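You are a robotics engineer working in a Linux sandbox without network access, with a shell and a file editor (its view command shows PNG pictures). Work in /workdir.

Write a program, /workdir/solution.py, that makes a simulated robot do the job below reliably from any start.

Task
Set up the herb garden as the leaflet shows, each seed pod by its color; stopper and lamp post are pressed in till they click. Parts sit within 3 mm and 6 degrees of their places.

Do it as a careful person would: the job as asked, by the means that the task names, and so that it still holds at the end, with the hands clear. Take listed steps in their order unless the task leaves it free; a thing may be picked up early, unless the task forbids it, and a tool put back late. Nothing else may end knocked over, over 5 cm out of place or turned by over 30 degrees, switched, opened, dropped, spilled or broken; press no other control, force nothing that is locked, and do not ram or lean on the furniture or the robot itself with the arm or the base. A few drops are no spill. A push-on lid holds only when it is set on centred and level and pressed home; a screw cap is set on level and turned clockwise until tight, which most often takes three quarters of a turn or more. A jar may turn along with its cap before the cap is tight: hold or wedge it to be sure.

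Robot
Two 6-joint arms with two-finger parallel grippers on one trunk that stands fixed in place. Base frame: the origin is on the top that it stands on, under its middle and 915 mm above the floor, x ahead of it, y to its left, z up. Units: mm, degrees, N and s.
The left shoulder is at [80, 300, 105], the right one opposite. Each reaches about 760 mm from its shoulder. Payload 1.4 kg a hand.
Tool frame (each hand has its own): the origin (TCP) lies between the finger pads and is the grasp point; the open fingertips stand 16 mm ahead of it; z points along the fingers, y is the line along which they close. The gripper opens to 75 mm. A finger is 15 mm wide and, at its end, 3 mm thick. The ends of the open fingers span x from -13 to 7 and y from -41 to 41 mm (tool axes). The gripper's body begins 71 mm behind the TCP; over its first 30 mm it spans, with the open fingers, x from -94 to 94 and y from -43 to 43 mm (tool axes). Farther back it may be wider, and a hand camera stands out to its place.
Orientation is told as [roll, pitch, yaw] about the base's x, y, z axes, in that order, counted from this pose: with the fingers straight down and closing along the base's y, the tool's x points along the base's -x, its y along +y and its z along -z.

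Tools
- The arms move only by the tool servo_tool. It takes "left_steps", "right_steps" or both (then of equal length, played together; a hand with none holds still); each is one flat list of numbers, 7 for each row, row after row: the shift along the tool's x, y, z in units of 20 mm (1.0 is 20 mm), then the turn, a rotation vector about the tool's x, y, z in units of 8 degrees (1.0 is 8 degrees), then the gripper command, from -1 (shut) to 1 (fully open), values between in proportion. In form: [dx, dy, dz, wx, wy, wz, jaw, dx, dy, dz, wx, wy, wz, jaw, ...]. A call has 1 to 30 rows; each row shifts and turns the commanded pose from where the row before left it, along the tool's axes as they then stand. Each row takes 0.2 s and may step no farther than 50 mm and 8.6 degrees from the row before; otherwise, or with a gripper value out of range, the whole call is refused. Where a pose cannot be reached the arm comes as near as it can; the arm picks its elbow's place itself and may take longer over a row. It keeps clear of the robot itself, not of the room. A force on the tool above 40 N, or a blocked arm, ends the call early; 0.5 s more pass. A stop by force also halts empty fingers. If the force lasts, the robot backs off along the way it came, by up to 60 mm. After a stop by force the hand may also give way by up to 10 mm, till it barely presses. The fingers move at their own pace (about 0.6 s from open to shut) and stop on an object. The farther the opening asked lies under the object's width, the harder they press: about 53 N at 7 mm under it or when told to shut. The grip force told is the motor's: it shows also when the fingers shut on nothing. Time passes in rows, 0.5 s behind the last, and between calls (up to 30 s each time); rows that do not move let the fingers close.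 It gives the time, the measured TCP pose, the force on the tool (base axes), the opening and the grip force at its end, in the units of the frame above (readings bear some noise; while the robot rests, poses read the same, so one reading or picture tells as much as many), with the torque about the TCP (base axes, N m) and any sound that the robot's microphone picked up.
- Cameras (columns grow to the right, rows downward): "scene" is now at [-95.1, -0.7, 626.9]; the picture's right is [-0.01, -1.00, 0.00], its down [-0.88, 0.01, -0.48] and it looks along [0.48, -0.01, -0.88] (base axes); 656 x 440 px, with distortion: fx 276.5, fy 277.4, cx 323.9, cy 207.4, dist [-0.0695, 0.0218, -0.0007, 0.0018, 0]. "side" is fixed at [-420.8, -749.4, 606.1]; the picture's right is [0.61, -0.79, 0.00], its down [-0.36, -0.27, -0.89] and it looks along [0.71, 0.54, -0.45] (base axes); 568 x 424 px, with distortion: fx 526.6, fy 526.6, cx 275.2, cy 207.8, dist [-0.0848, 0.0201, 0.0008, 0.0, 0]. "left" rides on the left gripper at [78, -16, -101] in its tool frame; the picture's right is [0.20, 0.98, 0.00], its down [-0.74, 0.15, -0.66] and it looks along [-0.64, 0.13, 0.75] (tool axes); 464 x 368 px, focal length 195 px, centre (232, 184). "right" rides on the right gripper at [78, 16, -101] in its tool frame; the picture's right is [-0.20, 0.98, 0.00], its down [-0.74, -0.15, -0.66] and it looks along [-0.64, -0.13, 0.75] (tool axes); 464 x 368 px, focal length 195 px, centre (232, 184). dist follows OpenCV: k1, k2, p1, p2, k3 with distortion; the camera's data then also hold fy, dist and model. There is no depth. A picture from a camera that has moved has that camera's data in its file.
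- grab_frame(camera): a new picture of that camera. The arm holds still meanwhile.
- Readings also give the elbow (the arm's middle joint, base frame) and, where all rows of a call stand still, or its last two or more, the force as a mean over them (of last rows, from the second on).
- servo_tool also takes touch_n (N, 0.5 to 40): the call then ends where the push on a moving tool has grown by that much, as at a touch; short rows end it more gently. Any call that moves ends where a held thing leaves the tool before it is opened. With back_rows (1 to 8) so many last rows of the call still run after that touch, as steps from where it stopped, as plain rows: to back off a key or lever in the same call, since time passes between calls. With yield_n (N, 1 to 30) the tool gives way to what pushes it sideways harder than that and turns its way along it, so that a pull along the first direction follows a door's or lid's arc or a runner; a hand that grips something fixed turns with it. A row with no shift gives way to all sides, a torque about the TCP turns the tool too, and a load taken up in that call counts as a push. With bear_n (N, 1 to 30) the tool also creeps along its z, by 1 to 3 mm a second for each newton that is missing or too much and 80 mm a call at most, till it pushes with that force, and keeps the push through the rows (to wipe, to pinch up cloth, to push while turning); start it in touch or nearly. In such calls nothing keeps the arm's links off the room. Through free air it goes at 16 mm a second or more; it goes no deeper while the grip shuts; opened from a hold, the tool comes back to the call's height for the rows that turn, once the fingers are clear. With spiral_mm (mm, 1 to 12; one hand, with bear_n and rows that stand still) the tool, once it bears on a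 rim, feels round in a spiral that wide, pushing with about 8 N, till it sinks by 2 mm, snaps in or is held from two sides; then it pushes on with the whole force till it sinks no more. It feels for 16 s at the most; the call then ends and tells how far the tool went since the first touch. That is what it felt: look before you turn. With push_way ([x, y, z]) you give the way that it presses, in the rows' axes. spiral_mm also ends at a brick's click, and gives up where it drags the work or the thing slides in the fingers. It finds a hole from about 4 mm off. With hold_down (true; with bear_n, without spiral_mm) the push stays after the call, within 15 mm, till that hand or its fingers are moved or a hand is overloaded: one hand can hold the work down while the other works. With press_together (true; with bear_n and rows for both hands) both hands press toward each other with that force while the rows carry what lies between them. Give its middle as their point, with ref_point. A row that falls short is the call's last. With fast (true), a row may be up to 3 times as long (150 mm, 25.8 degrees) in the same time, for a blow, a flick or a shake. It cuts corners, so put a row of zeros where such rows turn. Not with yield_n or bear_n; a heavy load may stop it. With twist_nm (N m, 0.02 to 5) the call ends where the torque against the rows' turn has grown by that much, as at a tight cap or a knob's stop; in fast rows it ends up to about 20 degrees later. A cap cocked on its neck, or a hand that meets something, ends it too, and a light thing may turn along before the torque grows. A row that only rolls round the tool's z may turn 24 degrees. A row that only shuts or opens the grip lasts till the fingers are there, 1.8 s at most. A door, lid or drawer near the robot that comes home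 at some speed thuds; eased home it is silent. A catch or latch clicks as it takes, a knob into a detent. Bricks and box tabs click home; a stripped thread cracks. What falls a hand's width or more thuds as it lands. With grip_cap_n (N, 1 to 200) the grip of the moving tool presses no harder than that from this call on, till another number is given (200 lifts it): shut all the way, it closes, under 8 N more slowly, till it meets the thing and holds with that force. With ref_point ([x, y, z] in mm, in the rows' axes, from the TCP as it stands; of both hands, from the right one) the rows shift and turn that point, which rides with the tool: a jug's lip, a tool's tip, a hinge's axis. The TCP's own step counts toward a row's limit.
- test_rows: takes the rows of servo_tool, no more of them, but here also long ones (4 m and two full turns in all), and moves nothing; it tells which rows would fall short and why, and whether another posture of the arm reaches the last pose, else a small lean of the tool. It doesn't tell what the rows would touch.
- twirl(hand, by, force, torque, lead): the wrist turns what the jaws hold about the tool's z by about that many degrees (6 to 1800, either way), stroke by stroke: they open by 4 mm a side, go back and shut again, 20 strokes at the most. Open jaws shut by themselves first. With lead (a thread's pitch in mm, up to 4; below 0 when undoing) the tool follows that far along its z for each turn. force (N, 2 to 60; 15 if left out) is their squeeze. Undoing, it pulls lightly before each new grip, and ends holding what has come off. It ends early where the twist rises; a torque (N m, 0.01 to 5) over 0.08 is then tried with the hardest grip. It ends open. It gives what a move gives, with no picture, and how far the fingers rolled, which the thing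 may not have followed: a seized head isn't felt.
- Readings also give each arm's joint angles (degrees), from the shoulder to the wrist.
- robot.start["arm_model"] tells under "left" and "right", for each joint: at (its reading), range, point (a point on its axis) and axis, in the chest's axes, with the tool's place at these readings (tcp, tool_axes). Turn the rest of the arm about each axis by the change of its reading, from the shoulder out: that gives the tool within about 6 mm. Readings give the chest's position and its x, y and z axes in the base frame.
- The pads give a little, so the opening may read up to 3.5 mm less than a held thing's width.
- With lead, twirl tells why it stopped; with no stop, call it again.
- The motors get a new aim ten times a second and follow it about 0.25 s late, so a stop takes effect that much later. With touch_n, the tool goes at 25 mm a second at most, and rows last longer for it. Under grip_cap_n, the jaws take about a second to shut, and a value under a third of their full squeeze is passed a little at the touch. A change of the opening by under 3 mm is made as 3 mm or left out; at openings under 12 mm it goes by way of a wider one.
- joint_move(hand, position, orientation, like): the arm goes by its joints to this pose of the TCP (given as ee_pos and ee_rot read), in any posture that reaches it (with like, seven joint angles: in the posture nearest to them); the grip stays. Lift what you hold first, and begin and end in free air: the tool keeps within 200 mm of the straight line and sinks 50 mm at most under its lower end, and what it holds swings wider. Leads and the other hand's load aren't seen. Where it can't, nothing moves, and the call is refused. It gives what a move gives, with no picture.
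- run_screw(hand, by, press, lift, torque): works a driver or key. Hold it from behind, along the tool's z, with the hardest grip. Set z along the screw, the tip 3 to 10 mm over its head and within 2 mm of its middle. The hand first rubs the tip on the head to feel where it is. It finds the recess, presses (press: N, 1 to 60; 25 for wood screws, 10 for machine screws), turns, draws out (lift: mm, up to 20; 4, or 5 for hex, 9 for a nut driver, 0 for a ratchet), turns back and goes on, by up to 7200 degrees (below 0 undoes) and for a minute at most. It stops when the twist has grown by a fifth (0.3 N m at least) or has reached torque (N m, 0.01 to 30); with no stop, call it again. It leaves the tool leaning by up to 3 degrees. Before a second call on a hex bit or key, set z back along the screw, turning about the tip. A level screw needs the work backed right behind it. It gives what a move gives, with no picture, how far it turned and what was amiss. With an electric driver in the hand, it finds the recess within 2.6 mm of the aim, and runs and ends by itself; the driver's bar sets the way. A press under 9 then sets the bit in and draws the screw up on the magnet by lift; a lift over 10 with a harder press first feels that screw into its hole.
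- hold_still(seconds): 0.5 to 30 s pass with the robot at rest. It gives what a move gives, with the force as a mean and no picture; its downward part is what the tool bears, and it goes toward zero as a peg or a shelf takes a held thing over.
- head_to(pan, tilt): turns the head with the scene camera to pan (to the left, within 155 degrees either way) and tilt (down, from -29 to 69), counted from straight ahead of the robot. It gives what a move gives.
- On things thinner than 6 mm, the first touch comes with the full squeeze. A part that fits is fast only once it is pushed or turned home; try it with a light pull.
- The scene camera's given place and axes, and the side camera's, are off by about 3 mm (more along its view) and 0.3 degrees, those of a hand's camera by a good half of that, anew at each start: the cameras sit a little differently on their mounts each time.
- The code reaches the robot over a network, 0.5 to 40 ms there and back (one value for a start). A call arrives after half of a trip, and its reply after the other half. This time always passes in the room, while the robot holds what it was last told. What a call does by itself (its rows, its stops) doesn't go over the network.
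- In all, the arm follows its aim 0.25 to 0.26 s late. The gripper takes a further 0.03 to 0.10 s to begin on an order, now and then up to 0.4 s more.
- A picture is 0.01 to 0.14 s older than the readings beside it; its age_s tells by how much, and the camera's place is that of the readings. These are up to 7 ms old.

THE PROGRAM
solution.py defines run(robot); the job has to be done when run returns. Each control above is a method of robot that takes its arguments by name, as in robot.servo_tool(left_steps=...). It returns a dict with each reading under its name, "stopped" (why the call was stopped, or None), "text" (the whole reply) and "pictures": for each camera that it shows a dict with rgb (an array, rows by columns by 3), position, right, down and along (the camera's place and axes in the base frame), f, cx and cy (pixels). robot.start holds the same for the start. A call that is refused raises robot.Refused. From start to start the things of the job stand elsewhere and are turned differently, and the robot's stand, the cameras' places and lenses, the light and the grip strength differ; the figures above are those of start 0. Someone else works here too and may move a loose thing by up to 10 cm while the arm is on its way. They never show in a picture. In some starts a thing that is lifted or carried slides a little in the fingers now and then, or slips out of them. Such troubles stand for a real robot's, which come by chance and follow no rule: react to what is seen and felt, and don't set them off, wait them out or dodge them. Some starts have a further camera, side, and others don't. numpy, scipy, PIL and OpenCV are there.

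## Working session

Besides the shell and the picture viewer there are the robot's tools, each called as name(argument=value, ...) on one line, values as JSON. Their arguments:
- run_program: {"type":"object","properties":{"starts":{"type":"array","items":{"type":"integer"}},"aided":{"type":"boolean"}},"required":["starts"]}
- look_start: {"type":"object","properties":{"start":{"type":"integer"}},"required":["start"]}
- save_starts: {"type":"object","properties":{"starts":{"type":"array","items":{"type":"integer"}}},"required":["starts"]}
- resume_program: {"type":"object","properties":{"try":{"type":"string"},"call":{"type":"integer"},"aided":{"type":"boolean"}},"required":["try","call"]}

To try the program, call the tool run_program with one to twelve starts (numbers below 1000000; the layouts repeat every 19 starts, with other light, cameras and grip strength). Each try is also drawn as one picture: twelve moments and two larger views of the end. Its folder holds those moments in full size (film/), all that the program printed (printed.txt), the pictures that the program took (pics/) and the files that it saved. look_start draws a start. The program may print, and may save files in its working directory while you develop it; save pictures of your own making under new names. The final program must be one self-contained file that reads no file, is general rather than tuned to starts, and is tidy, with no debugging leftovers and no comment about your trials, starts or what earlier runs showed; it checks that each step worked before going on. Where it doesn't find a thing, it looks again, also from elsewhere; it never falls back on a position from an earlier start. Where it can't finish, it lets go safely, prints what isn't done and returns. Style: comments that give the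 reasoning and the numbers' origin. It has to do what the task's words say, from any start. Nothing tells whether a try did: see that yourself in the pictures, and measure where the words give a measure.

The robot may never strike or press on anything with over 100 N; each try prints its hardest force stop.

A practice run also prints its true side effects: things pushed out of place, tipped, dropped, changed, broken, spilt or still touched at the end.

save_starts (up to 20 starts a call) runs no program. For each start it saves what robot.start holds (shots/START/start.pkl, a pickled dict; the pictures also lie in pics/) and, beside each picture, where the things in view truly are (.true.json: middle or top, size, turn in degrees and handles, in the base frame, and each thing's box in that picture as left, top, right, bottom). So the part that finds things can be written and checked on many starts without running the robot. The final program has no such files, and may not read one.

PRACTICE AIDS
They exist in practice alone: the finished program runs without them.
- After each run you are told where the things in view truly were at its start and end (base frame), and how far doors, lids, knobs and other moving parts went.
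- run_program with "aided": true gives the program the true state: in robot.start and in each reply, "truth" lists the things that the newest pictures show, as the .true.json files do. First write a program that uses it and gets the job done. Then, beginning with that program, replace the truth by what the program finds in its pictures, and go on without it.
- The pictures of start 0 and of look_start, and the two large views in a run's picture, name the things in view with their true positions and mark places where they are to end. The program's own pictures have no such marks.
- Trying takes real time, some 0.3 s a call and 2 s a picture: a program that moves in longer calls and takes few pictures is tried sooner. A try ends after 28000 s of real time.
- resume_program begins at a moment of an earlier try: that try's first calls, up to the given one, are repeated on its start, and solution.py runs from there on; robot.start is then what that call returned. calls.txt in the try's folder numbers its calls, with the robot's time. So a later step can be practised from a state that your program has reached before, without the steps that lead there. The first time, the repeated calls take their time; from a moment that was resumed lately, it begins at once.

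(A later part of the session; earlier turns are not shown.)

```bash
cd /workdir && wc -l src/*.py && cat src/g_job.py
```

```text
   104 src/a_geometry.py
   191 src/b_shapes.py
   167 src/c_view.py
   437 src/d_world.py
   190 src/e_arm.py
   283 src/f_gardener.py
   769 src/g_job.py
  2141 total


# ------------------------------------------------------------------- the job

class Step(NamedTuple):
    """How one part is put in."""
    part: str
    side: str              # the hand on whose side it is laid out
    base: str              # the thing that takes it
    seat: tuple            # where its foot comes to rest in that thing
    entry: float           # how far above the seat it meets the rim
    hold: tuple            # where it is gripped: x, y, the fingertips' height, the top
    width: float           # between the fingers
    leans: tuple           # of the hand: the least, the best and the most
    squeeze: float = 50
    tilt: tuple = (0, 0)   # about its x and y, to dip a corner into the rim
    slide: tuple = (0, 0, 0, 0)  # that corner's way to the walls: from, height, push outward and down
    gap: float = 6         # between a finger and the part, before and after the grip
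    play: float = 0        # how much farther back it may be gripped
    press: float = 0       # the most that it is pressed home with
    twist: float = 0       # how far it is twisted to free a jam
    click: bool = False
    watched: bool = False  # the holding hand cannot see the fit, so the other one comes to look


# The leaflet's order. Seats, rims and widths follow from the shapes. The hand leans forward, since
# the wrist runs into its limit when it points straight down from high up. Square parts have about a
# millimetre of play, so they go in corner first, tipped till it is some 4 mm or more below the
# opposite one. A push fit takes up to 45 N. Pods and domes are thin plastic and get half the squeeze.
BACK_FIRST = 'purple', 'blue', 'green', 'red', 'yellow'  # so that the hand never reaches over a filled hole
STEPS = [
    Step('pump', 'left', 'tank', (CRADLE_X, 0, TANK_FLOOR), entry=6.3, hold=(-2, 0, 16, 33.6), width=39.5,
         leans=(10, 22, 40), squeeze=40, tilt=(-3, -3.5), slide=(3, 0, -1, 2)),
    Step('deck', 'left', 'tank', (0, 0, 66.7), entry=9.3, hold=(9, 0, 7, 23), width=11,
         leans=(3, 15, 33), tilt=(2, 3.2), slide=(-3, 4, 1.3, 0), play=24),
    Step('dipstick', 'left', 'deck', (*DIPSTICK_HOLE, DECK_TOP - 50), entry=50, hold=(0, 0, 54, 66), width=16,
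         leans=(3, 15, 30), watched=True),
    Step('stopper', 'left', 'deck', (*STOPPER_HOLE, DECK_TOP - 6.3), entry=6.3, hold=(0, 0, 14, 23), width=16,
         leans=(0, 11, 15), press=45, click=True),
    *(Step(colour + ' pod', 'right', 'deck', (*POD_HOLES[colour], DECK_TOP - POD_RING), entry=POD_RING,
           hold=(0, 0, 36, POD_TOP), width=38, leans=(6, 18, 36), squeeze=25) for colour in BACK_FIRST),
    *(Step('dome', 'right', colour + ' pod', (0, 0, POD_FLOOR), entry=POD_TOP - POD_FLOOR,
           hold=(0, 0, 11, 20), width=30, leans=(6, 18, 36), squeeze=25) for colour in BACK_FIRST),
    Step('post', 'left', 'tank', (SOCKET_X, 0, 35), entry=40.5, hold=(0, 0, 112, 140), width=24,
         leans=(18, 30, 48), tilt=(-5, -9), slide=(3, 0, -1, 2), gap=14, press=45, twist=3, click=True, watched=True),
    Step('hood', 'right', 'post', (-SLEEVE_X, 0, POST_TOP - 27), entry=27, hold=(48, 0, 14, 26.3), width=30,
         leans=(30, 42, 60), tilt=(-4, -8), slide=(-3, 0, .8, 1.5), gap=14, press=6, twist=3, watched=True)]
TURN = Step('tank', 'left', 'tank', (0, 0, 0), entry=0, hold=(0, 110.6, 54, TANK_TOP), width=9,
            leans=(6, 18, 36), gap=12)


class Errand:
    """Takes one part to its seat."""

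    def __init__(self, gardener, step):
        self.gardener, self.step, self.side, self.world = gardener, step, step.side, gardener.world
        self.arm, self.base = gardener.arms[step.side], self.world[step.base]
        # Of the like domes: the one in this seat, else a loose one that has gone astray, else the nearest that shows.
        self.part = max((thing for thing in self.world.things if thing.name == step.part), key=lambda part: (
            part.parent is self.base, part.parent is None, part.home is not None, part.located, part.place[1]))
        self.nose = flat(SLEEVE_X if step.part == 'hood' else 0)  # the middle of the end that goes in
        self.clear = max(block.top for block in self.part.blocks) - step.hold[2] + 15  # lifts the fingers off it
        self.opening = step.width + 2 * step.gap
        self.eyes = [self.side]
        self.grip, self.spin = None, 0  # the hand's pose on the part, and how far a round one is turned on the way
        self.misses, self.twist, self.dither = 0, 0, np.zeros(2)

    @property
    def hand(self):
        return self.gardener.hand(self.side)

    @property
    def seat(self):
        return self.base.pose @ flat(*self.step.seat)

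    @property
    def offset(self):
        """The part's pose against its seat, taken at its nose."""
        self.world.follow_arms()
        seat = self.seat @ flat(yaw=yaw_of(inv(self.seat) @ self.part.pose) * self.part.round)
        return six(inv(seat @ self.nose) @ self.part.pose @ self.nose)

    def glide(self, *goals, step, push=None):
        return self.gardener.glide(self.side, goals, step, push)

    def look(self):
        """Looks with the hand and any other eye. Returns the views."""
        views, slack = [], self.part.slack
        for eye in self.eyes:
            views.append(self.gardener.look(eye))
            self.part.slack = None  # the next eye sees the same moment
        self.part.slack = slack
        return views

    def look_again(self):
        """Looks, but drops the views if one disagrees on the tank: another can be fooled by a shift along its sight."""
        before, views = self.world.save(), self.look()
        if any(view.refutes(*self.world.riders(self.world['tank'])) for view in views):
            note('   REFUTED')
            self.world.restore(before)
            return []
        return views

    def sees_part(self):
        """Looks. Returns whether an eye confirms the part."""
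        return any(view.confirms(self.part) for view in self.look())

    def grip_at(self, lean, back):
        """The hand's pose in the part's frame, with the middle of what the pads cover on the hold."""
        x, y, tip, top = self.step.hold
        sine, cosine = np.sin(np.radians(lean)), np.cos(np.radians(lean))
        # The tips end 16 mm past the TCP, from 8 mm on one side of the pads' middle to 2 mm on the other.
        pad = -1, 0, (max(8 * sine, -2 * sine) + 16 * cosine - (top - tip) / 2) / cosine
        return hand_pose((x + back, y, (tip + top) / 2), 0, lean) @ inv(frame(pad))

    def awkward(self, poses, above, apart):
        """A cost for poses of the hand that the arm reaches badly, or that leave it under 7 mm of room."""
        points = self.gardener.body(self.side, self.opening)[::2]
        strain = self.gardener.strain(self.side, np.array([poses, above])).max(0)
        return strain + (7 - self.gardener.clearance(poses, points, apart)).clip(0) ** 2 / 2

    def overreach(self, poses):
        """A cost for poses in which the fingers' broad bases stand out toward what stands behind the trays."""
        points = at(poses, self.gardener.body(self.side, self.opening)[::2])
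        return ((points[..., 0] - BACK).clip(0) * (points[..., 2] < 200)).max(-1) / 4

    def plan(self):
        """Chooses the grip, and the turn at the seat, that suit the arm at both ends of the way."""
        step, part = self.step, self.part
        turns = np.arange(-90, 91, 15) if part.round else [0]
        least, best, most = step.leans
        holds = np.array(list(itertools.product(np.linspace(least, most, 11), np.arange(0, step.play + 1, 8))))
        grips = np.array([[flat(yaw=turn) @ self.grip_at(lean, back) for turn in turns] for lean, back in holds])
        taking = self.awkward(part.pose @ grips, raised(part.pose, 30) @ grips, [part])
        taking += self.overreach(part.pose @ grips) + abs(holds - (best, 0)).sum(1)[:, None] / 5
        giving = self.awkward(self.seat @ grips, self.lined_up(min(step.entry, 40) + 10, 0, 0) @ grips,
                              [part] if step.base == 'tank' else [part, self.base])
        costs = taking[:, :, None] + giving[:, None]
        if 'pod' in part.name:  # it is not turned, so that its label reads from the front
            costs += 1e3 * (1 - np.eye(len(turns)))
        hold, start, end = np.unravel_index(costs.argmin(), costs.shape)
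        self.grip, self.spin = grips[hold, start], turns[end] - turns[start]
        note('   plan cost %.1f lean %d back %d turn %d spin %d' % (costs.min(), 180 - tilt_of(self.grip), holds[hold, 1], turns[start], self.spin))

    def approach(self):
        """Goes over the part in two stages with a look at each, and follows it if it has been moved."""
        part, gardener = self.part, self.gardener
        near = part.place if part.place.any() else self.world['mat' if self.side == 'left' else 'board'].place
        sightings = gardener.sightings(self.side, part, near)
        seen = part.located
        for _ in range(16):
            if not seen:
                next(sightings)
            loose, planned = part.parent is None, part.pose
            seated = part.parent is self.base  # if it does not show there, the fingers will tell
            part.slack = (spreads(6, .1, 0, 0 if part.round else 5), part.level) if loose else None
            self.plan()
            self.arm.set_jaw(self.opening + 12)
            gardener.travel(self.side, raised(planned @ self.grip, min(self.clear + 30, 100)))
            self.world.loosen(part, spreads(1.5, .1, 0, 0 if part.round else 1) * loose, part.level)
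            seen = self.sees_part() or seated
            if seen and length((part.pose - planned)[:3, 3]) < 12:
                planned = part.pose
                self.arm.set_jaw(self.opening)
                self.glide(raised(planned @ self.grip, min(self.clear - 7, 30)), step=5)
                seen = self.sees_part() or seated
                if seen and length((part.pose - planned)[:3, 3]) < 5:  # from farther aside a finger would topple it
                    return
                self.glide(raised(self.hand, self.clear + 15), step=8)
            note('   again' if seen else '   lost')
        raise Trouble('it keeps moving')

    def grasp(self):
        """Grips the part, and checks the width between the fingers."""
        part, world, arm, step = self.part, self.world, self.arm, self.step
        self.approach()
        for _ in range(4):
            if length((self.hand - part.pose @ self.grip)[:3, 3]) > 2:
                self.glide(part.pose @ self.grip, step=3)
        arm.grip(0, grip_cap_n=step.squeeze)
        note('   width', arm.width)
        if not -5 < arm.width - step.width < 1.8:  # pads and rubber give; a part that reads wider sits askew
            if part.parent is self.base and arm.width < step.width / 2:  # the seat is empty
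                world.attach(part, None)
                part.located = False
            raise Trouble('the fingers missed it')
        # The closing fingers centre the part and square it up.
        pushed = np.array([.4, 2, .1, .3, .3, 0 if part.round else 2])
        world.loosen(part, pushed, inv(part.pose) @ flat(*part.place, yaw_of(self.hand)))
        turn = yaw_of(inv(part.pose) @ self.hand @ inv(self.grip))
        grip = flat(yaw=turn * part.round) @ self.grip
        world.constrain(part, world.hands[self.side], grip, np.eye(4), np.array([1e3, .3, 1e3, .4, 1e3, .4]))
        part.slack = None
        self.look()

    def lift(self):
        """Lifts the part clear of its neighbours or its stand, and looks how it sits in the fingers."""
        part, world, arm = self.part, self.world, self.arm
        arm.holding = arm.width
        if part.parent is not self.base:
            part.home = part.pose
        world.attach(part, world.hands[self.side])
        # Between flat pads a thing can slide two ways and pivot.
        part.slack = np.array([4, .2, 4, .3, 6, .3]), inv(part.local)
        note('   in hand', six(inv(part.local) @ inv(self.grip)))
        goal = raised(self.hand, 40)
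        self.glide(goal, step=4)
        world.loosen(part, spreads(.15, .15, .2, .1))
        mat_lies = self.look()[0].confirms(world['mat'])
        # A part that binds in its stand lifts the mat, whose 4 N hold the soft arm down by about 8 mm.
        if part.name in STANDS and not mat_lies and self.hand[2, 3] < goal[2, 3] - 4:
            world.loosen(world['mat'], spreads(4, 0, 0, 2))
            raise Trouble('it binds in its stand')

    def let_go(self):
        """Opens the fingers and draws them straight up."""
        self.arm.grip(self.opening)
        self.glide(raised(self.hand, self.clear), step=4)

    def lined_up(self, height, outward, tilt):
        """The part's pose over its seat, shifted and tipped away from the shoulder."""
        away = np.array([1, -SIGN[self.side]])
        tipped = tilt * np.array(self.step.tilt) * (-away[1], away[0])
        aside = frame((*outward * away + self.dither, height), (*tipped, self.twist))
        return self.seat @ self.nose @ aside @ inv(self.nose)

    def over(self, height, outward=0, tilt=0):
        """The hand's pose that lines the part up."""
        return self.lined_up(height, outward, tilt) @ flat(yaw=self.spin) @ inv(self.part.local)

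    def carry(self, watched):
        """Takes the part over its seat, and follows the tank if that has been moved."""
        gardener, step, tank, other = self.gardener, self.step, self.world['tank'], OTHER[self.side]
        sightings = gardener.sightings(self.side, tank, tank.place)
        while True:
            # It stays higher than the part can have slid down in the fingers.
            height = max(step.entry + (35 if step.part == 'post' else 25), TANK_TOP + 20 - self.seat[2, 3])
            gardener.travel(self.side, self.over(height, step.slide[0], 1))
            if watched:
                lowered = gardener.bulk(self.side, self.world.joints_for(self.side, self.over(0))[0])
                gardener.watch(other, raised(self.seat @ self.nose, step.entry)[:3, 3], 160, 0, lowered)
                self.eyes = [other, self.side]
                self.world.loosen(self.part, np.array([1.5, 0, 1.5, 0, 1, 0]), inv(self.part.local))
            if self.sees_tank():
                self.show('hover')
                return
            next(sightings)

    def sees_tank(self):
        """Looks. Returns whether the tank shows where it is thought to be, or close by."""
        world, tank = self.world, self.world['tank']
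        world.loosen(tank, spreads(1, 0, 0, .3))
        views, riders = self.look_again(), world.riders(tank)
        if self.step.part == 'post' and views:
            self.gauge(views)
        if any(view.confirms(*riders) for view in views):
            return True
        note('   ask the head')
< truncated lines 268-469 >
...stays high on something."""
        part = self.part
        over_home = length(np.delete(six(inv(part.home) @ part.pose), 2)) < 15
        for _ in range(5):
            if not over_home:
                self.gardener.make_room(self.side)
                self.gardener.travel(self.side, raised(part.home, 35) @ inv(part.local))
                self.look()
            self.glide(part.home @ inv(part.local), step=2, push=0)
            if part.place[2] < part.home[2, 3] + 8:
                return
            over_home = False

    def abandon(self):
        """Frees the hand after a trouble, and notes where the part is likely to be."""
        part, world = self.part, self.world
        if self.arm.holding:
            self.put_back()
        if part.parent is world.hands[self.side]:
            pose = flat(*part.place[:2], TRAY_TOP, yaw_of(part.pose))
            world.put(part, None, pose, spreads(3, .3, .1, 0 if part.round else 3))
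            part.located = length((part.place - part.home[:3, 3])[:2]) < 15  # else it has fallen on the way
        part.slack = None
        self.let_go()


class Dropping(Errand):
    """Lets a dome go inside its pod's rim, just short of the floor. From higher it bounces; pressed, it springs."""

    # The ways in which a dome comes to rest over its seat, as measured in close-up pictures:
    # upright within its play, or any way round leaning on the rim, lying across it or upside down.
    UPRIGHT = [flat(x, y, -.7) for x in (-.8, 0, .8) for y in (-.8, 0, .8)]
    TIPPED = (19, 2, .8), (23, 2.1, .8), (46, 1.6, 9), (66, 4.5, 5), (90, 1.5), (102, 1.5), (172, -.5)
    RESTS = UPRIGHT + [tipped(*rest, way=way) for rest in TIPPED for way in range(0, 360, 20)]

    @property
    def hangs(self):
        """Whether the dome would go in. The rim's chamfer catches it from 3 mm off; half of that is kept in hand."""
        return length(self.offset[:2]) < 1.4 and self.offset[2] < self.step.entry + 3

    def insert(self):
        """Steers the dome over the rim without touching it, and on into it. Returns whether it is in."""
        self.carry(False)
        self.glide(self.over(self.step.entry + 10), step=3)
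        if not self.look_again():
            return False
        self.show('seen')
        for height in (6, 4, 2.5, *[1.5] * 9):
            self.glide(self.over(self.step.entry + height), step=1.5)
            if self.hangs:
                if not self.look_again():
                    return False
                self.show('hangs')
                if self.hangs:
                    return self.sink()
        self.show('ASTRAY')
        return False

    def sink(self):
        """Lowers the dome past the rim's chamfer. Returns whether it has got there."""
        for _ in range(3):
            self.glide(self.over(1.5), step=1.5, push=0)
            if self.offset[2] < 3.5:
                self.show('IN')
                return True
        self.show('BLOCKED')
        return False

    def let_go(self):
        """Leaves the open fingers round the dome for a moment, as it may set the light pod rattling."""
        self.arm.grip(self.opening)
        self.gardener.robot.hold_still(seconds=2)
        self.glide(raised(self.hand, self.clear), step=4)

    def sits(self, first=0):
        """Tries all rests on the pictures. A lean toward a camera hardly shows, so in doubt the hands take turns.

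        The first view is from this distance, or else from where the hand is.
        """
        gardener, part, sums = self.gardener, self.part, 0
        for turn, (side, distance) in enumerate(zip([self.side, OTHER[self.side]] * 2, (first, 130, 130, 180))):
            self.settle()
            if distance:
                gardener.make_room(side)
                self.watch(side, distance)
            part.located = False  # so that it does not sway the fit of its pod
            view = gardener.look(side)
            sums += self.world.rate(view, part, self.seat @ self.RESTS)
            scores = sums[0] / sums[1].clip(20)
            upright, leaning = scores[:len(self.UPRIGHT)].max(), scores[len(self.UPRIGHT):].max()
            note('   poll %s upright %.2f leaning %.2f tilt %.0f' % (side, upright, leaning, tilt_of(self.RESTS[scores.argmax()])))
            self.show('polled')
            # A clear lead settles it, but a dome is only taken out again on the word of two views.
            if abs(upright - leaning) > .08 and scores.max() > .45 and (upright > leaning or turn):
                break
        self.settle()
        part.local = part.local @ self.RESTS[scores.argmax()]
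        return upright > max(leaning, CLEAR)


class Righting(Dropping):
    """Takes a dome that has been tipped or thrown to the board, and turns it toward upright on the way.

    Low over the board the hand can lean through 75 degrees, between the fingers' bases and the camera.
    A dome falls upright from about 40 degrees, so a lying one takes one round and an inverted one two.
    """

    LEANS, HEADINGS = np.arange(-30, 46, 7.5), np.arange(-135, 136, 15)
    # On a flat top a dome rests on its foot, or any way round on its side, its shoulder or its head.
    LOOSE = [np.eye(4)] + [tipped(*rest, way=way) for rest in ((90, 1), (121, 2), (172, 0))
                           for way in range(0, 360, 15)]
    SPOTS = [(x, y, TRAY_TOP) for x in (-90, -60) for y in range(-100, 101, 40)]  # on the board, where the pods stood

    def __init__(self, gardener, step):
        super().__init__(gardener, step)
        self.goal = None  # the hand's pose for setting the dome down, as far as its turn goes, and the spot

    @property
    def middle(self):
        return at(self.part.pose, DOME_MIDDLE * UP)

    def examine(self):
        """Finds how a loose dome rests. Returns whether it shows.

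        Either way up its outline is much the same, but then at another place, so three sides are pooled.
        """
        gardener, world, part, sums = self.gardener, self.world, self.part, 0
        self.side = 'left' if self.middle[1] > 170 else 'right'  # the hand that reaches it better
        self.arm, self.eyes = gardener.arms[self.side], [self.side]
        gardener.make_room(self.side)
        shifts = np.mgrid[-12:13, -12:13, :1].reshape(3, -1).T
        for veer in (0, -50, 50):
            gardener.watch(self.side, self.middle, 130, 40, veers=(veer - 15, veer + 15))
            part.located = False
            view = gardener.look(self.side)
            if not veer:
                if not gardener.spot(view, part, self.middle, 70):
                    return False
                stand = flat(*self.middle[:2], *world.support(part, self.middle[None]))
            sums += world.rate(view, part, stand @ self.LOOSE, shifts)
            part.located = True
        scores = sums[0] / sums[1].clip(60)
        rest, shift = np.unravel_index(scores.argmax(), scores.shape)
        world.put(part, None, flat(*shifts[shift]) @ stand @ self.LOOSE[rest], np.zeros(6))
        world.loosen(part, spreads(1.5, .3, 0, 0), part.level)
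        note('   examined tilt %.0f way %d' % (tilt_of(part.pose), (rest - 1) % 24 * 15), self.middle, shifts[shift], [round(float(scores[a:b].max()), 2) for a, b in ((0, 1), (1, 25), (25, 49), (49, 73))])
        self.show('examined')
        return scores.max() > CLEAR

    def pitches(self):
        """For each heading: how far the dome is tilted forward, and how far to the side."""
        axis = self.part.pose[:3, 2]
        forward, aside, up = np.array([axis @ flat(yaw=heading)[:3, :3] for heading in self.HEADINGS]).T
        return np.degrees([np.arctan2(forward, up), np.arcsin(aside)])

    def plan(self):
        """Chooses a grip across the dome's axis, and a spot and a lean that leave the dome the most upright."""
        part, axis = self.part, self.part.pose[:3, 2]
        grips = np.array([[flat(yaw=heading) @ self.grip_at(lean, 0) for lean in self.LEANS]
                          for heading in self.HEADINGS])
        # The pads are to meet the straight wall, whose middle lies 4 mm toward the open end, and to spare a pod's rim.
        x, y, z = self.middle - 4 * axis
        hands = flat(x, y, max(z - 18, self.seat[2, 3] - 1 if part.parent else -5)) @ grips
        pitches, skews = self.pitches()
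        taking = self.awkward(hands, raised(hands, 30), [part, self.base] if part.parent else [part])
        taking += self.overreach(hands) + skews[:, None] ** 2 / 25
        spots = at(self.world['board'].pose, np.array(self.SPOTS))
        ends = np.array([flat(*spot) @ grips[1::2] for spot in spots])
        others = np.array([thing.place for thing in self.world.known if thing is not part and thing.name != 'board'])
        crowding = (90 - length(spots[:, None] - others).min(1)).clip(0) / 4  # it may roll a little
        giving = (self.awkward(ends, raised(ends, 35), [part]) + crowding[:, None, None]).reshape(-1, len(self.LEANS))
        tilts = abs(wrap(pitches[:, None, None] + self.LEANS[:, None] - self.LEANS))
        costs = taking[..., None] + giving.min(0) + tilts / 3
        heading, lean, last = np.unravel_index(costs.argmin(), costs.shape)
        self.grip = inv(part.pose) @ hands[heading, lean]
        self.goal = ends.reshape(-1, len(self.LEANS), 4, 4)[giving[:, last].argmin(), last]
        note('   plan cost %.1f take %.1f heading %d lean %d -> %d tilt %d' % (costs.min(), taking[heading, lean], self.HEADINGS[heading], self.LEANS[lean], self.LEANS[last], tilts[heading, lean, last]), self.goal[:3, 3])

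    def lift(self):
        """Lifts the dome, and makes the chosen spot its home, with its lowest point just over the board."""
        part = self.part
        super().lift()
        part.slack = None  # a tipped dome is fitted less surely than the fingers hold it
        pose = self.goal @ part.local
        upward = abs(pose[2, 2])
        height = TRAY_TOP + 1 + DOME_MIDDLE * upward + part.radius * np.sqrt(1 - upward ** 2)
        part.home = raised(pose, height - at(pose, DOME_MIDDLE * UP)[2])

    def run(self):
        """Looks how the dome rests, and does one round unless it is in its seat or ready to be taken there."""
        gardener, part = self.gardener, self.part
        if part.parent is self.base:
            if self.sits(130):
                gardener.done.add(self.step)
                return
        else:
            sightings = gardener.sightings(self.side, part, self.middle)
            while not (part.located and self.examine()):
                next(sightings)
            if part.pose[2, 2] > .99 and self.side == self.step.side and part.place[2] < 2 * TRAY_TOP:
                part.home = None
                return
        gardener.make_room(self.side)
        if self.side != self.step.side:
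            gardener.park(self.step.side)  # it would rest right over the board
        self.grasp()
        self.lift()
        self.abandon()


class Turning(Errand):
    """Turns the empty tank on the counter by its left wall, so that both wrists can work high above it."""

    def best_turn(self):
        """The least turn that brings post and hood within easy reach; 30 degrees would be too much."""
        turns = np.arange(-26, 27, 2)
        costs = abs(turns) / 10
        # The hands' poses in the tank's frame, when they hold the post and the hood over their seats.
        hands = {'left': hand_pose((SOCKET_X, 0, 235), 0, 33), 'right': hand_pose((26, 0, 275), 0, 45)}
        for side, hand in hands.items():
            costs += self.gardener.strain(side, np.array([self.part.pose @ flat(yaw=turn) @ hand for turn in turns]))
        note('   turn %.0f by %d cost %.1f from %.1f' % (yaw_of(self.part.pose), turns[costs.argmin()], costs.min(), costs[13]))
        return turns[costs.argmin()]

    def run(self):
        """Turns the tank about its middle if that is of use, and looks where it has got to."""
        if abs(self.best_turn()) < 3:
            return
        self.gardener.make_room(self.side)
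        self.grasp()
        tank, grip = self.part.pose, inv(self.part.pose) @ self.hand
        self.glide(*(tank @ flat(yaw=turn) @ grip for turn in np.linspace(0, self.best_turn(), 6)[1:]), step=3)
        turned = flat(*tank[:2, 3], 0, yaw_of(self.hand @ inv(grip)))
        self.world.put(self.part, None, turned, spreads(4, .1, .1, 3))
        self.let_go()
        if not self.sees_part():
            next(self.gardener.sightings(self.side, self.part, tank[:3, 3]))
        self.show('turned')


def persist(errand):
    """Makes errands and runs them till one works."""
    attempt = None
    for _ in range(7):
        try:
            if attempt:
                attempt.abandon()
            attempt = errand()
            return attempt.run()
        except Trouble as trouble:
            print('Trouble with the %s: %s' % (attempt.step.part, trouble))
            note('!! TROUBLE', trouble)
    attempt.abandon()
    raise Trouble('seven attempts failed')


def dome_errand(gardener, step):
    """A dome that has been handled before may rest any way up."""
    errand = Dropping(gardener, step)
    return errand if errand.part.home is None else Righting(gardener, step)


def cover(gardener, step):
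    """Gets a dome upright into a pod, in as many rounds as that takes."""
    for _ in range(12):
        persist(functools.partial(dome_errand, gardener, step))
        if step in gardener.done:
            return
    raise Trouble('a dome keeps tipping over')


def inspect_domes(gardener):
    """A dome that meets its rim may jolt the deck and tip the others, so all are looked at once more."""
    for _ in range(4):
        upset = [step for step in STEPS if step.part == 'dome' and not Dropping(gardener, step).sits(130)]
        if not upset:
            return
        gardener.done -= set(upset)
        for step in upset:
            print('The dome on the %s has been upset.' % step.base)
            note('!! UPSET', step.base)
            cover(gardener, step)


def work(gardener):
    """Does the steps in their order."""
    for step in STEPS[len(gardener.done):]:
        checkpoint(gardener)
        note('==', step.part, step.base)
        if step.part == 'deck':  # the last chance to take the tank by its wall
            persist(functools.partial(Turning, gardener, TURN))
        if step.part == 'post':  # the last chance to reach all domes
            inspect_domes(gardener)
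        if step.part == 'dome':
            cover(gardener, step)
        else:
            persist(functools.partial(Errand, gardener, step))


def run(robot):
    """Does the job, or as much of it as works, and leaves the hands clear."""
    gardener = Gardener(robot)
    try:
        gardener.survey()
        work(gardener)
    except (Trouble, robot.Refused) as trouble:
        left = ', '.join(step.part for step in STEPS if step not in gardener.done)
        print('Stopped, as %s. Not done: %s.' % (trouble, left))
    for side in SIGN:
        gardener.retire(side)
```

```bash
cd /workdir && sed -n 265,472p src/g_job.py
```

```text
        poses = [self.part.pose @ flat(z=shift) for shift in shifts]
        sums = sum(self.world.rate(view, self.part, poses) for view in views)
        gains = sums[0] - FAINT * sums[1]
        note('   gauge %d gain %.1f' % (shifts[gains.argmax()], gains.max() - gains[abs(shifts) < 3].max()))
        if gains.max() > gains[abs(shifts) < 3].max() + 3:  # as much as one end's edge is worth
            self.part.shift([0, 0, shifts[gains.argmax()], 0, 0, 0])
            self.world.loosen(self.part, spreads(0, 1.5, 0, 0))

    def force(self, outward, down):
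        """The wind-up that pushes the part's nose toward the far corner of its seat, and down."""
        way = self.seat[:3, :3] @ (outward, -SIGN[self.side] * outward, -down)
        return self.arm.wind_up((self.part.local @ self.nose)[:3, 3], way)

    def touched(self):
        """Admits that a touch may have shifted the tank, and the part in the pads."""
        self.world.loosen(self.world['tank'], spreads(1, 0, 0, .4))
        self.world.loosen(self.part, np.array([.2, 0, .2, .3, 1.5, .3]), inv(self.part.local))

    def close_in(self):
        """Comes down toward the rim in short moves, till friction leaves the part on its line."""
        short, level = self.step.slide[:2]
        funnel = any(self.step.tilt)  # a dipped corner needs less of an aim
        for height in np.array([7, 5.5, 4, 4]) + self.step.entry + level + 2 * funnel:
            self.glide(self.over(height, short, 1), step=1.5)
            goal = self.lined_up(height, short, 1)
            if length((self.part.pose @ self.nose - goal @ self.nose)[:2, 3]) < (1.5 if funnel else .9):
                return

    def dip(self):
        """Sets a corner into the rim, slides it to the walls and rights the part. Returns whether they held it."""
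        over, entry, (short, level, outward, down) = self.over, self.step.entry, self.step.slide
        self.glide(over(entry + level, short, 1), step=1.5, push=0)
        self.show('touch')
        self.glide(over(entry + level - .5, short, 1), step=.2, push=self.force(0, down))
        self.show('down')
        self.glide(over(entry + level - 1, 0, 1), step=.6, push=self.force(outward, down))
        self.show('slid')
        if length(self.offset[:2]) > 10:
            return False
        # It sinks as it is righted, so that the corner cannot jump out again.
        self.glide(over(max(min(self.offset[2], entry) - 7, 0)), step=1, push=self.force(outward / 2, down))
        self.show('righted')
        return length(self.offset[:2]) < 12

    def enter(self):
        """Lowers the part into its rim. Returns whether it went in."""
        entry, (short, level) = self.step.entry, self.step.slide[:2]
        depth = min(entry, 14) if any(self.step.tilt) else 6  # pressed on a rim by 6 mm, the arm gives about 3 N
        self.glide(self.over(entry + level + 12, short, 1), step=3)
        if not self.look_again():
            return False
        self.show('seen')
        self.close_in()
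        if any(self.step.tilt) and not self.dip():
            return False
        self.glide(self.over(entry - depth), step=1.5, push=0)
        if self.step.twist and self.offset[2] > entry - depth / 2:
            self.wiggle()
        self.touched()
        self.show('sunk')
        if depth < 14:  # so small a step may be the part's sliding in the fingers
            self.look()
        self.show('IN' if self.offset[2] < entry - depth / 2 else 'BLOCKED')
        if self.offset[2] > entry - depth / 2:
            return False
        # Being in, it tells where the seat is.
        rim = inv(self.base.pose) @ self.seat @ self.nose
        self.world.constrain(self.part, self.base, self.nose, rim, spreads(1.5, 1e3, 1e3, 1e3))
        return True

    def wiggle(self):
        """Twists a jammed part either way under a light push, and keeps the twist at which it sinks."""
        height = self.offset[2]
        for twist in self.twist + self.step.twist * np.array([1, -1, 0]):
            self.twist = twist
            self.glide(self.over(height - 2), step=1, push=self.force(0, 4))
            self.show('wiggled')
            if self.offset[2] < height - 4:
                return

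    def lower(self):
        """Lowers the part 10 mm at a time, so that a jam is met with a few newtons and can be rocked free."""
        while self.offset[2] > .5:
            goal = max(self.offset[2] - 10, -2)
            self.glide(self.over(goal), step=2, push=0)
            self.show('down')
            if self.offset[2] > goal + 5 and self.step.twist and goal > 0:
                self.wiggle()
            if self.offset[2] > goal + 5:
                self.glide(*(self.over(goal + 2, 0, tilt) for tilt in (-.4, .4, 0)), step=1, push=0)
                self.show('rocked')
            if goal < 0 or self.offset[2] > goal + 6:
                break

    def press(self):
        """Presses the part along its axis, harder each time, till it clicks or skids away."""
        force = 1
        while force < self.step.press and not self.arm.clicked:
            if length(self.offset[:2]) > 16 or self.offset[2] < -14:
                break
            force += 5
            if not self.glide(self.hand, step=1, push=self.force(0, force)):
                return  # a stop takes the load off
            self.show('pressed')
        # The load shifts the readings by millimetres. Eased off at once, the arm would drag the tank that far.
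        for force in (*np.arange(force - 6, 2, -6), 0):
            self.glide(self.hand, step=1, push=self.force(0, force))
        self.show('eased')

    def insert(self):
        """Takes the part to its seat. Returns whether it has come home."""
        # After a few misses the other hand comes to look, and then the aim is varied by the fit's play.
        self.twist, self.dither = 0, self.world.random.normal(size=2) * .9 * (self.misses > 2)
        self.carry(self.step.watched or self.misses > 1)
        self.arm.clicked = False
        if not self.enter():
            return False
        self.lower()
        if self.step.press:
            self.press()
        if self.step.click:
            return self.arm.clicked
        if not self.look_again():
            return False
        self.show('seated')
        # Too high, it is stuck; too low or too far aside, it has gone down past its seat.
        return -6 < self.offset[2] < np.clip(self.step.entry / 2, 4.5, 6) and length(self.offset[:2]) < 9

    def back_out(self):
        """Draws the part up out of its rim after a miss."""
        self.glide(raised(self.hand, max(self.step.entry + 14 - self.offset[2], 0)), step=3, push=0)
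        self.touched()

    def settle(self):
        """Notes that the part sits in its seat, with the play that it has there."""
        play = spreads(.5, .3, .3, 0 if self.part.round or self.step.click else .4)
        self.world.put(self.part, self.base, flat(*self.step.seat), play)
        self.part.slack = None

    def watch(self, side, distance):
        """Brings a hand's camera to bear on the seated part."""
        self.gardener.watch(side, at(self.seat, self.step.hold[2] * UP), distance, 45)

    def sits(self):
        """Whether the part shows in its seat, from where the hand is or else from elsewhere."""
        part = self.part
        for distance in (0, 130, 180):
            if distance:
                self.watch(self.side, distance)
            self.world.loosen(part, spreads(1, 1.5, 1, 0 if part.round else 1))
            part.slack = spreads(3, 3, 7, 0 if part.round else 3), np.eye(4)
            # The hand's own close view comes last, and may overrule the other hand's.
            views = [self.gardener.look(eye) for eye in self.eyes]
            seen, offset = any(view.confirms(part) for view in views), self.offset
            self.show('released' if seen else 'UNSEEN')
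            # Within its rim a part has a millimetre of play, so its height and tilt tell the most.
            # One view may misjudge its place by 3 mm, or by 6 if it is as dark as the pump.
            near = length(offset[:2]) < (4 if part.round else 7) and length(offset[3:]) < 6
            if seen and near and offset[2] < min(self.step.entry / 4, 4):
                self.settle()
                return True
        return False

    def release(self):
        """Lets go and checks the part, unless its click has told already."""
        self.world.attach(self.part, self.base)
        if self.step.click:
            self.settle()
        self.let_go()
        if not self.step.click and not self.sits():
            raise Trouble('it does not sit right')

    def run(self):
        """Does the step, or raises Trouble."""
        self.gardener.make_room(self.side)
        self.grasp()
        self.lift()
        # A part from a stand is as hard to put back as to put in, so it is kept in one grip through all troubles.
        standing = self.part.name in STANDS
        while self.misses < (12 if standing else 5):
            try:
                if self.insert():
                    self.release()
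                    self.gardener.done.add(self.step)
                    return
            except Trouble:
                if not (standing and self.arm.holding):
                    raise
            self.misses += 1
            self.back_out()
            if not standing and length(six(self.part.local @ self.grip)[:3]) > 7:  # half a pad's width
                raise Trouble('it has slid in the fingers')
        raise Trouble('it does not go in')

    def put_back(self):
        """Sets the held part down where it came from, and again if it stays high on something."""
        part = self.part
        over_home = length(np.delete(six(inv(part.home) @ part.pose), 2)) < 15
        for _ in range(5):
            if not over_home:
                self.gardener.make_room(self.side)
                self.gardener.travel(self.side, raised(part.home, 35) @ inv(part.local))
                self.look()
            self.glide(part.home @ inv(part.local), step=2, push=0)
            if part.place[2] < part.home[2, 3] + 8:
                return
            over_home = False
```

```bash
cd /workdir && cat src/f_gardener.py
```

```text
# --------------------------------------------------------- seeing and moving

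HEAD_TILT = 52  # shows the counter from the arms' feet to the leaflet
AHEAD = np.array([300., 0, 0])  # the middle of what both arms reach, where a search for the tank begins


def edge_points(corners, spacing=9):
    """Points along the edges of a convex hull."""
    faces = ConvexHull(corners).simplices
    pairs = {tuple(sorted(pair)) for face in faces for pair in itertools.combinations(face, 2)}
    return np.vstack([np.linspace(corners[a], corners[b], int(length(corners[a] - corners[b]) / spacing) + 2)
                      for a, b in sorted(pairs)])


def gap(poses, points, hulls):
    """How far points that ride on each of these poses stay from convex hulls, less 15 mm for the arms' errors."""
    planes = [ConvexHull(hull).equations for hull in hulls]
    return np.min([(at(poses, points) @ sides[:, :3].T + sides[:, 3]).max(-1).min(-1) for sides in planes], 0) - 15


class Gardener:
    """The robot's eyes and hands, in terms of where things truly are."""

    def __init__(self, robot):
        self.robot = robot
        self.arms = {side: Arm(robot, side) for side in SIGN}
        for side, arm in self.arms.items():
            arm.partner = self.arms[OTHER[side]]
        self.world = World(robot.start, self.arms)
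        self.done = set()  # the steps that are done

    def look(self, camera):
        """Takes a picture and learns from it."""
        view = self.world.open(camera, self.robot.grab_frame(camera=camera)['pictures'][camera])
        self.world.observe(view)
        return view

    def face(self, point):
        """Turns the head, which stands 150 mm behind the origin, toward a point on the counter."""
        pan = np.clip(np.degrees(np.arctan2(point[1], point[0] + 150)), -60, 60)
        self.robot.head_to(pan=float(pan), tilt=HEAD_TILT)

    def spot(self, view, thing, centre, reach):
        """Searches a view for a loose thing. Returns whether it is found."""
        world, before = self.world, self.world.save()
        rests = [np.eye(4)] + [tipped(90, 1)] * (thing.name == 'dome' and thing.home is not None)
        pose, score = max((world.search(view, thing, np.array(centre, float), reach, rest) for rest in rests),
                          key=lambda found: found[1])
        note('   spot', thing.name, '%.2f' % score, six(pose) if pose is not None else None)
        if score > CLEAR:
            if thing.round and pose[2, 2] > .99:  # its turn does not show, but it is laid out square to its tray
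                pose = flat(*pose[:3, 3], yaw_of(world['board' if pose[1, 3] < 0 else 'mat'].pose))
            world.put(thing, None, pose, spreads(0, 0, .1, 0 if thing.round else 4))
            world.loosen(thing, spreads(4, .3, 0, 0), thing.level)
            if world.align(view, world.riders(thing)):
                return True
        world.restore(before)
        return False

    def survey(self):
        """Finds what can be seen from above, with the arms out of the way."""
        world = self.world
        for side, arm in self.arms.items():
            arm.sync()
            self.park(side)
        for side, tray in (('left', world['mat']), ('right', world['board'])):
            for pan in (24, 36, 12, 48):
                self.robot.head_to(pan=pan * SIGN[side], tilt=HEAD_TILT)
                view = self.look('scene')
                if not world['tank'].located:
                    self.spot(view, world['tank'], AHEAD, 300)
                if self.spot(view, tray, AHEAD + (0, 380 * SIGN[side], 0), 300):
                    break
            else:
                raise Trouble('the %s cannot be found' % tray.name)
            names = [step.part for step in STEPS if step.side == side]
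            for thing in sorted(world.things, key=lambda thing: -thing.radius):
                if thing.name in STANDS and thing.name in names:
                    play = spreads(.5, .3, .5, 0 if thing.round else 1)
                    world.put(thing, tray, flat(*STANDS[thing.name], TRAY_TOP), play)
                elif thing.name in names:
                    self.spot(view, thing, tray.place, 220)
        if not world['tank'].located:
            next(self.sightings('left', world['tank'], AHEAD))

    def sightings(self, side, thing, near):
        """Looks for a thing from one place after another, pausing whenever it seems found."""
        tank = thing.name == 'tank'
        for camera, centre, reach in self.lookouts(side, near, tank):
            thing.located = thing.located and tank  # the arms go on avoiding the tank's old place
            view = self.look(camera)
            if self.spot(view, thing, centre, 150 if thing.located else reach):
                for twin in self.world.things:
                    if twin.name == thing.name and not twin.located:
                        self.spot(view, twin, centre, reach)
                yield
        raise Trouble('the %s cannot be found' % thing.name)

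    def lookouts(self, side, near, large):
        """Brings one camera after another to bear on a place. Gives each, and where and how far round to search.

        Someone may move a thing by 100 mm; what has fallen may lie anywhere on the counter.
        """
        self.face(near)
        yield 'scene' if large else side, near, 130
        for arm in SIGN if large else [side]:
            self.park(arm)
        yield 'scene', near, 250
        side = OTHER[side] if self.held(side) else side
        for shift in ((0, 0, 0), (0, 90, 0), (0, -90, 0), (-90, 0, 0), (90, 0, 0)):
            self.watch(side, near * (1, 1, 0) + shift, 250, 60)
            yield side, near, 250
        for y, x in itertools.product((-170, -370, -570, 170, 370, 570), (230, 390)):
            side = 'left' if y > 0 else 'right'
            if not self.held(side):
                self.make_room(side)
                self.watch(side, np.array([x, y, 0.]), 250, 60)
                yield side, (x, y, 0), 150

    def hand(self, side):
        """A hand's true pose."""
        self.world.follow_arms()
        return self.world.hands[side].pose

    def held(self, side):
        return [thing for thing in self.world.known if thing.parent is self.world.hands[side]]

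    def body(self, side, opening):
        """Points all over a hand and what it holds, in the tool frame."""
        points = [edge_points(hull) for hull in hand_hulls(opening, side)]
        for thing in self.held(side):
            points += [at(thing.local, block.rim[::2] + height * UP) for block in thing.blocks
                       for height in np.linspace(block.bottom, block.top, 2 + int((block.top - block.bottom) / 30))]
        return np.vstack(points)

    def bulk(self, side, joints):
        """Corners of the convex pieces of an arm at these joint angles, and of what it holds."""
        hand, hulls = self.world.hand_at(side, joints), self.world.robot_hulls(side, joints)
        return hulls + [at(hand @ thing.local, block.corners) for thing in self.held(side) for block in thing.blocks]

    def clearance(self, poses, points, apart=()):
        """How far points that ride on each of these poses stay from the things that stand around."""
        points = at(poses, points)
        room = points[..., 2].min(-1) - TRAY_TOP
        for thing in self.world.known:
            if thing not in apart and thing.parent not in self.world.hands.values():
                local = at(inv(thing.pose), points)
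                for block in thing.blocks:
                    if block.solid:
                        room = np.minimum(room, block.distance(local).min(-1))
        return room

    def line(self, side, start, end, step):
        """Joint angles that take a hand along a straight line, without its start."""
        way = six(inv(start) @ end)
        count = int(max(length(way[:3]) / step, length(way[3:]) / min(step, 4))) + 1
        poses = np.array([start @ nudge(way * (i + 1) / count) for i in range(count)])
        return self.world.joints_for(side, poses)[0]

    def glide(self, side, goals, step, push=None):
        """Moves a hand straight through some poses, by so many mm a row. Returns whether nothing stopped it."""
        poses = [self.hand(side), *goals]
        path = np.vstack([self.line(side, a, b, step) for a, b in zip(poses, poses[1:])])
        arrived = self.arms[side].follow(path, push)
        self.world.follow_arms()
        note('   glide', six(inv(goals[-1]) @ self.hand(side)), self.arms[side].force)
        return arrived

    def travel(self, side, goal):
        """Takes a hand up, across and down to a pose, as low as leaves 18 mm for its sag and lag."""
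        arm, start, plans = self.arms[side], self.hand(side), []
        points, hulls = self.body(side, arm.width)[::2], self.bulk(OTHER[side], arm.partner.joints)
        for height in (0, 120, 150, 180, 220, 260, 300, 340, 380):
            up = self.line(side, start, raised(start, max(height - start[2, 3], 0)), 15)
            above = raised(goal, max(height - goal[2, 3], 0))
            across = arm.sweep(up[-1], self.world.joints_for(side, above)[0])
            path = np.vstack([up, across, self.line(side, above, goal, 12)])
            # A load may slide down in the fingers. The way stays over the tank's height everywhere,
            # since someone may have moved the tank.
            poses = raised(self.world.hand_at(side, across), -10 * bool(arm.holding))
            rooms = np.array([self.clearance(poses, points).min(), at(poses, points)[..., 2].min() - TANK_TOP,
                              gap(self.world.hand_at(side, path), points, hulls).min()])
            plans.append((length((18 - rooms).clip(0)) + height / 200, path))
            note('      way', height, rooms) if rooms.min() < 18 and height > 290 else 0
            if rooms.min() > 18:
                break
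        arrived = arm.follow(min(plans, key=lambda plan: plan[0])[1])
        self.world.follow_arms()
        note('   travel', side, goal[:3, 3], 'cost %.1f of %d' % (min(plan[0] for plan in plans), len(plans)), six(inv(goal) @ self.hand(side)))
        if arm.astray:
            arm.sync()
        if not arrived:
            raise Trouble('the arm was stopped on its way')

    def strain(self, side, poses):
        """A cost for poses that an arm reaches badly: out of reach, near a joint's limit or near its own foot."""
        arm = self.arms[side]
        joints, miss = self.world.joints_for(side, poses)
        spare = np.minimum(*(abs(joints - limit) for limit in arm.limits)).min(-1)
        # By test_rows, the robot keeps the hand's camera 80 mm from the column under the shoulder.
        read, _, pivots = arm.forward(joints)
        camera = at(read, self.world.mounts[side][:3, 3]) - pivots[..., 1, :]
        crowding = (88 - np.hypot(length(camera[..., :2]), camera[..., 2].clip(0))).clip(0)
        return miss * 5 + (8 - spare).clip(0) + (joints[..., 5] / 50) ** 2 + crowding ** 2 / 4

    def viewpoint(self, side, point, distance, dip, hulls, veers):
        """A pose from which a hand's camera sees a point from about this far, looking down by dip.

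        The hand's heading veers inward from the arm's by an angle within the given bounds.
        The pose is the best of some hundred drawn ones, in reach, in room and in view.
        """
        draw = functools.partial(self.world.random.uniform, size=400)
        out = point - self.arms[side].pivots[0]
        headings = np.degrees(np.arctan2(out[1], out[0])) + draw(*veers) * -SIGN[side]
        # The fingers hide what lies over 25 degrees from the tool's z, except to their sides.
        aside = draw(-.5, .5)
        sights = unit(np.c_[-draw(.1, .45) - 2 * (abs(aside) - .3).clip(0) * draw(0, 2), aside, 1 + 0 * aside])
        ranges = distance * draw(1, 2)
        targets = self.world.mounts[side][:3, 3] + sights * ranges[:, None]
        poses = np.array([hand_pose(point, heading, lean) @ frame(-target)
                          for heading, lean, target in zip(headings, draw(10, 55), targets)])
        points = self.body(side, self.arms[side].width)[::3]
        hulls = [*hulls, *self.bulk(OTHER[side], self.arms[side].partner.joints)]
        room = np.minimum(self.clearance(poses, points), gap(poses, points, hulls))
        overreach = (at(poses, points)[..., 0].max(1) - BACK).clip(0)
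        dips = np.degrees(np.arcsin((at(poses, self.world.mounts[side][:3, 3]) - point)[:, 2] / ranges))
        costs = self.strain(side, poses) + (30 - room).clip(0) + overreach + ranges / 20 + abs(dips - dip) / 3
        note('   watch cost %.1f room %.0f range %.0f' % (costs.min(), room[costs.argmin()], ranges[costs.argmin()]))
        return poses[costs.argmin()]

    def watch(self, side, point, distance, dip, hulls=(), veers=(-15, 50)):
        """Takes an empty hand to a viewpoint, or to another one if it does not get there."""
        for _ in range(3):
            with contextlib.suppress(Trouble):
                return self.travel(side, self.viewpoint(side, point, distance, dip, hulls, veers))
        raise Trouble('the %s hand gets to no viewpoint' % side)

    def around(self, side, bearing, radius):
        """A pose high over everything, at a bearing outward from an arm's shoulder."""
        turn = flat(*self.arms[side].pivots[0, :2], yaw=bearing * SIGN[side])
        return turn @ hand_pose((radius, 0, 300), 0, 40)

    def bearing(self, side):
        """How far outward an arm is swung from straight ahead."""
        out = self.hand(side)[:3, 3] - self.arms[side].pivots[0]
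        return np.degrees(np.arctan2(out[1], out[0])) * SIGN[side]

    def make_room(self, side):
        """Takes the other hand away from the tank, and brings this one forward if it is parked."""
        other = OTHER[side]
        rest = self.around(other, 0, 230)
        if self.bearing(other) < 60 and length((self.hand(other) - rest)[:3, 3]) > 40:
            self.travel(other, rest)
        if self.bearing(side) > 90:
            self.travel(side, self.around(side, 60, 260))

    def park(self, side):
        """Swings an arm out to its side, where it hides nothing from the head's camera."""
        arm = self.arms[side]
        if self.bearing(side) < 95:
            self.travel(side, self.around(side, max(self.bearing(side), 0), 300))
        stops = [arm.joints, *arm.solve(np.array([self.around(side, 105, 300), self.around(side, 105, 430)]))[0]]
        arm.follow(np.vstack([arm.sweep(a, b) for a, b in zip(stops, stops[1:])]))

    def retire(self, side):
        """Takes a hand clear of everything. What it still holds is first lowered till it touches, and let go."""
        arm = self.arms[side]
        try:
            if arm.holding:
                for _ in range(40):
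                    lowest = at(self.hand(side), self.body(side, arm.width))[:, 2].min()
                    goal = raised(self.hand(side), -10)
                    if lowest < TRAY_TOP or not self.glide(side, [goal], 2, 0):
                        break
                    if self.hand(side)[2, 3] > goal[2, 3] + 5:
                        break
                arm.grip(75)
                self.glide(side, [raised(self.hand(side), 60)], 4)
            self.park(side)
        except (Trouble, self.robot.Refused) as trouble:
            print('The %s hand stays where it is, as %s.' % (side, trouble))
```

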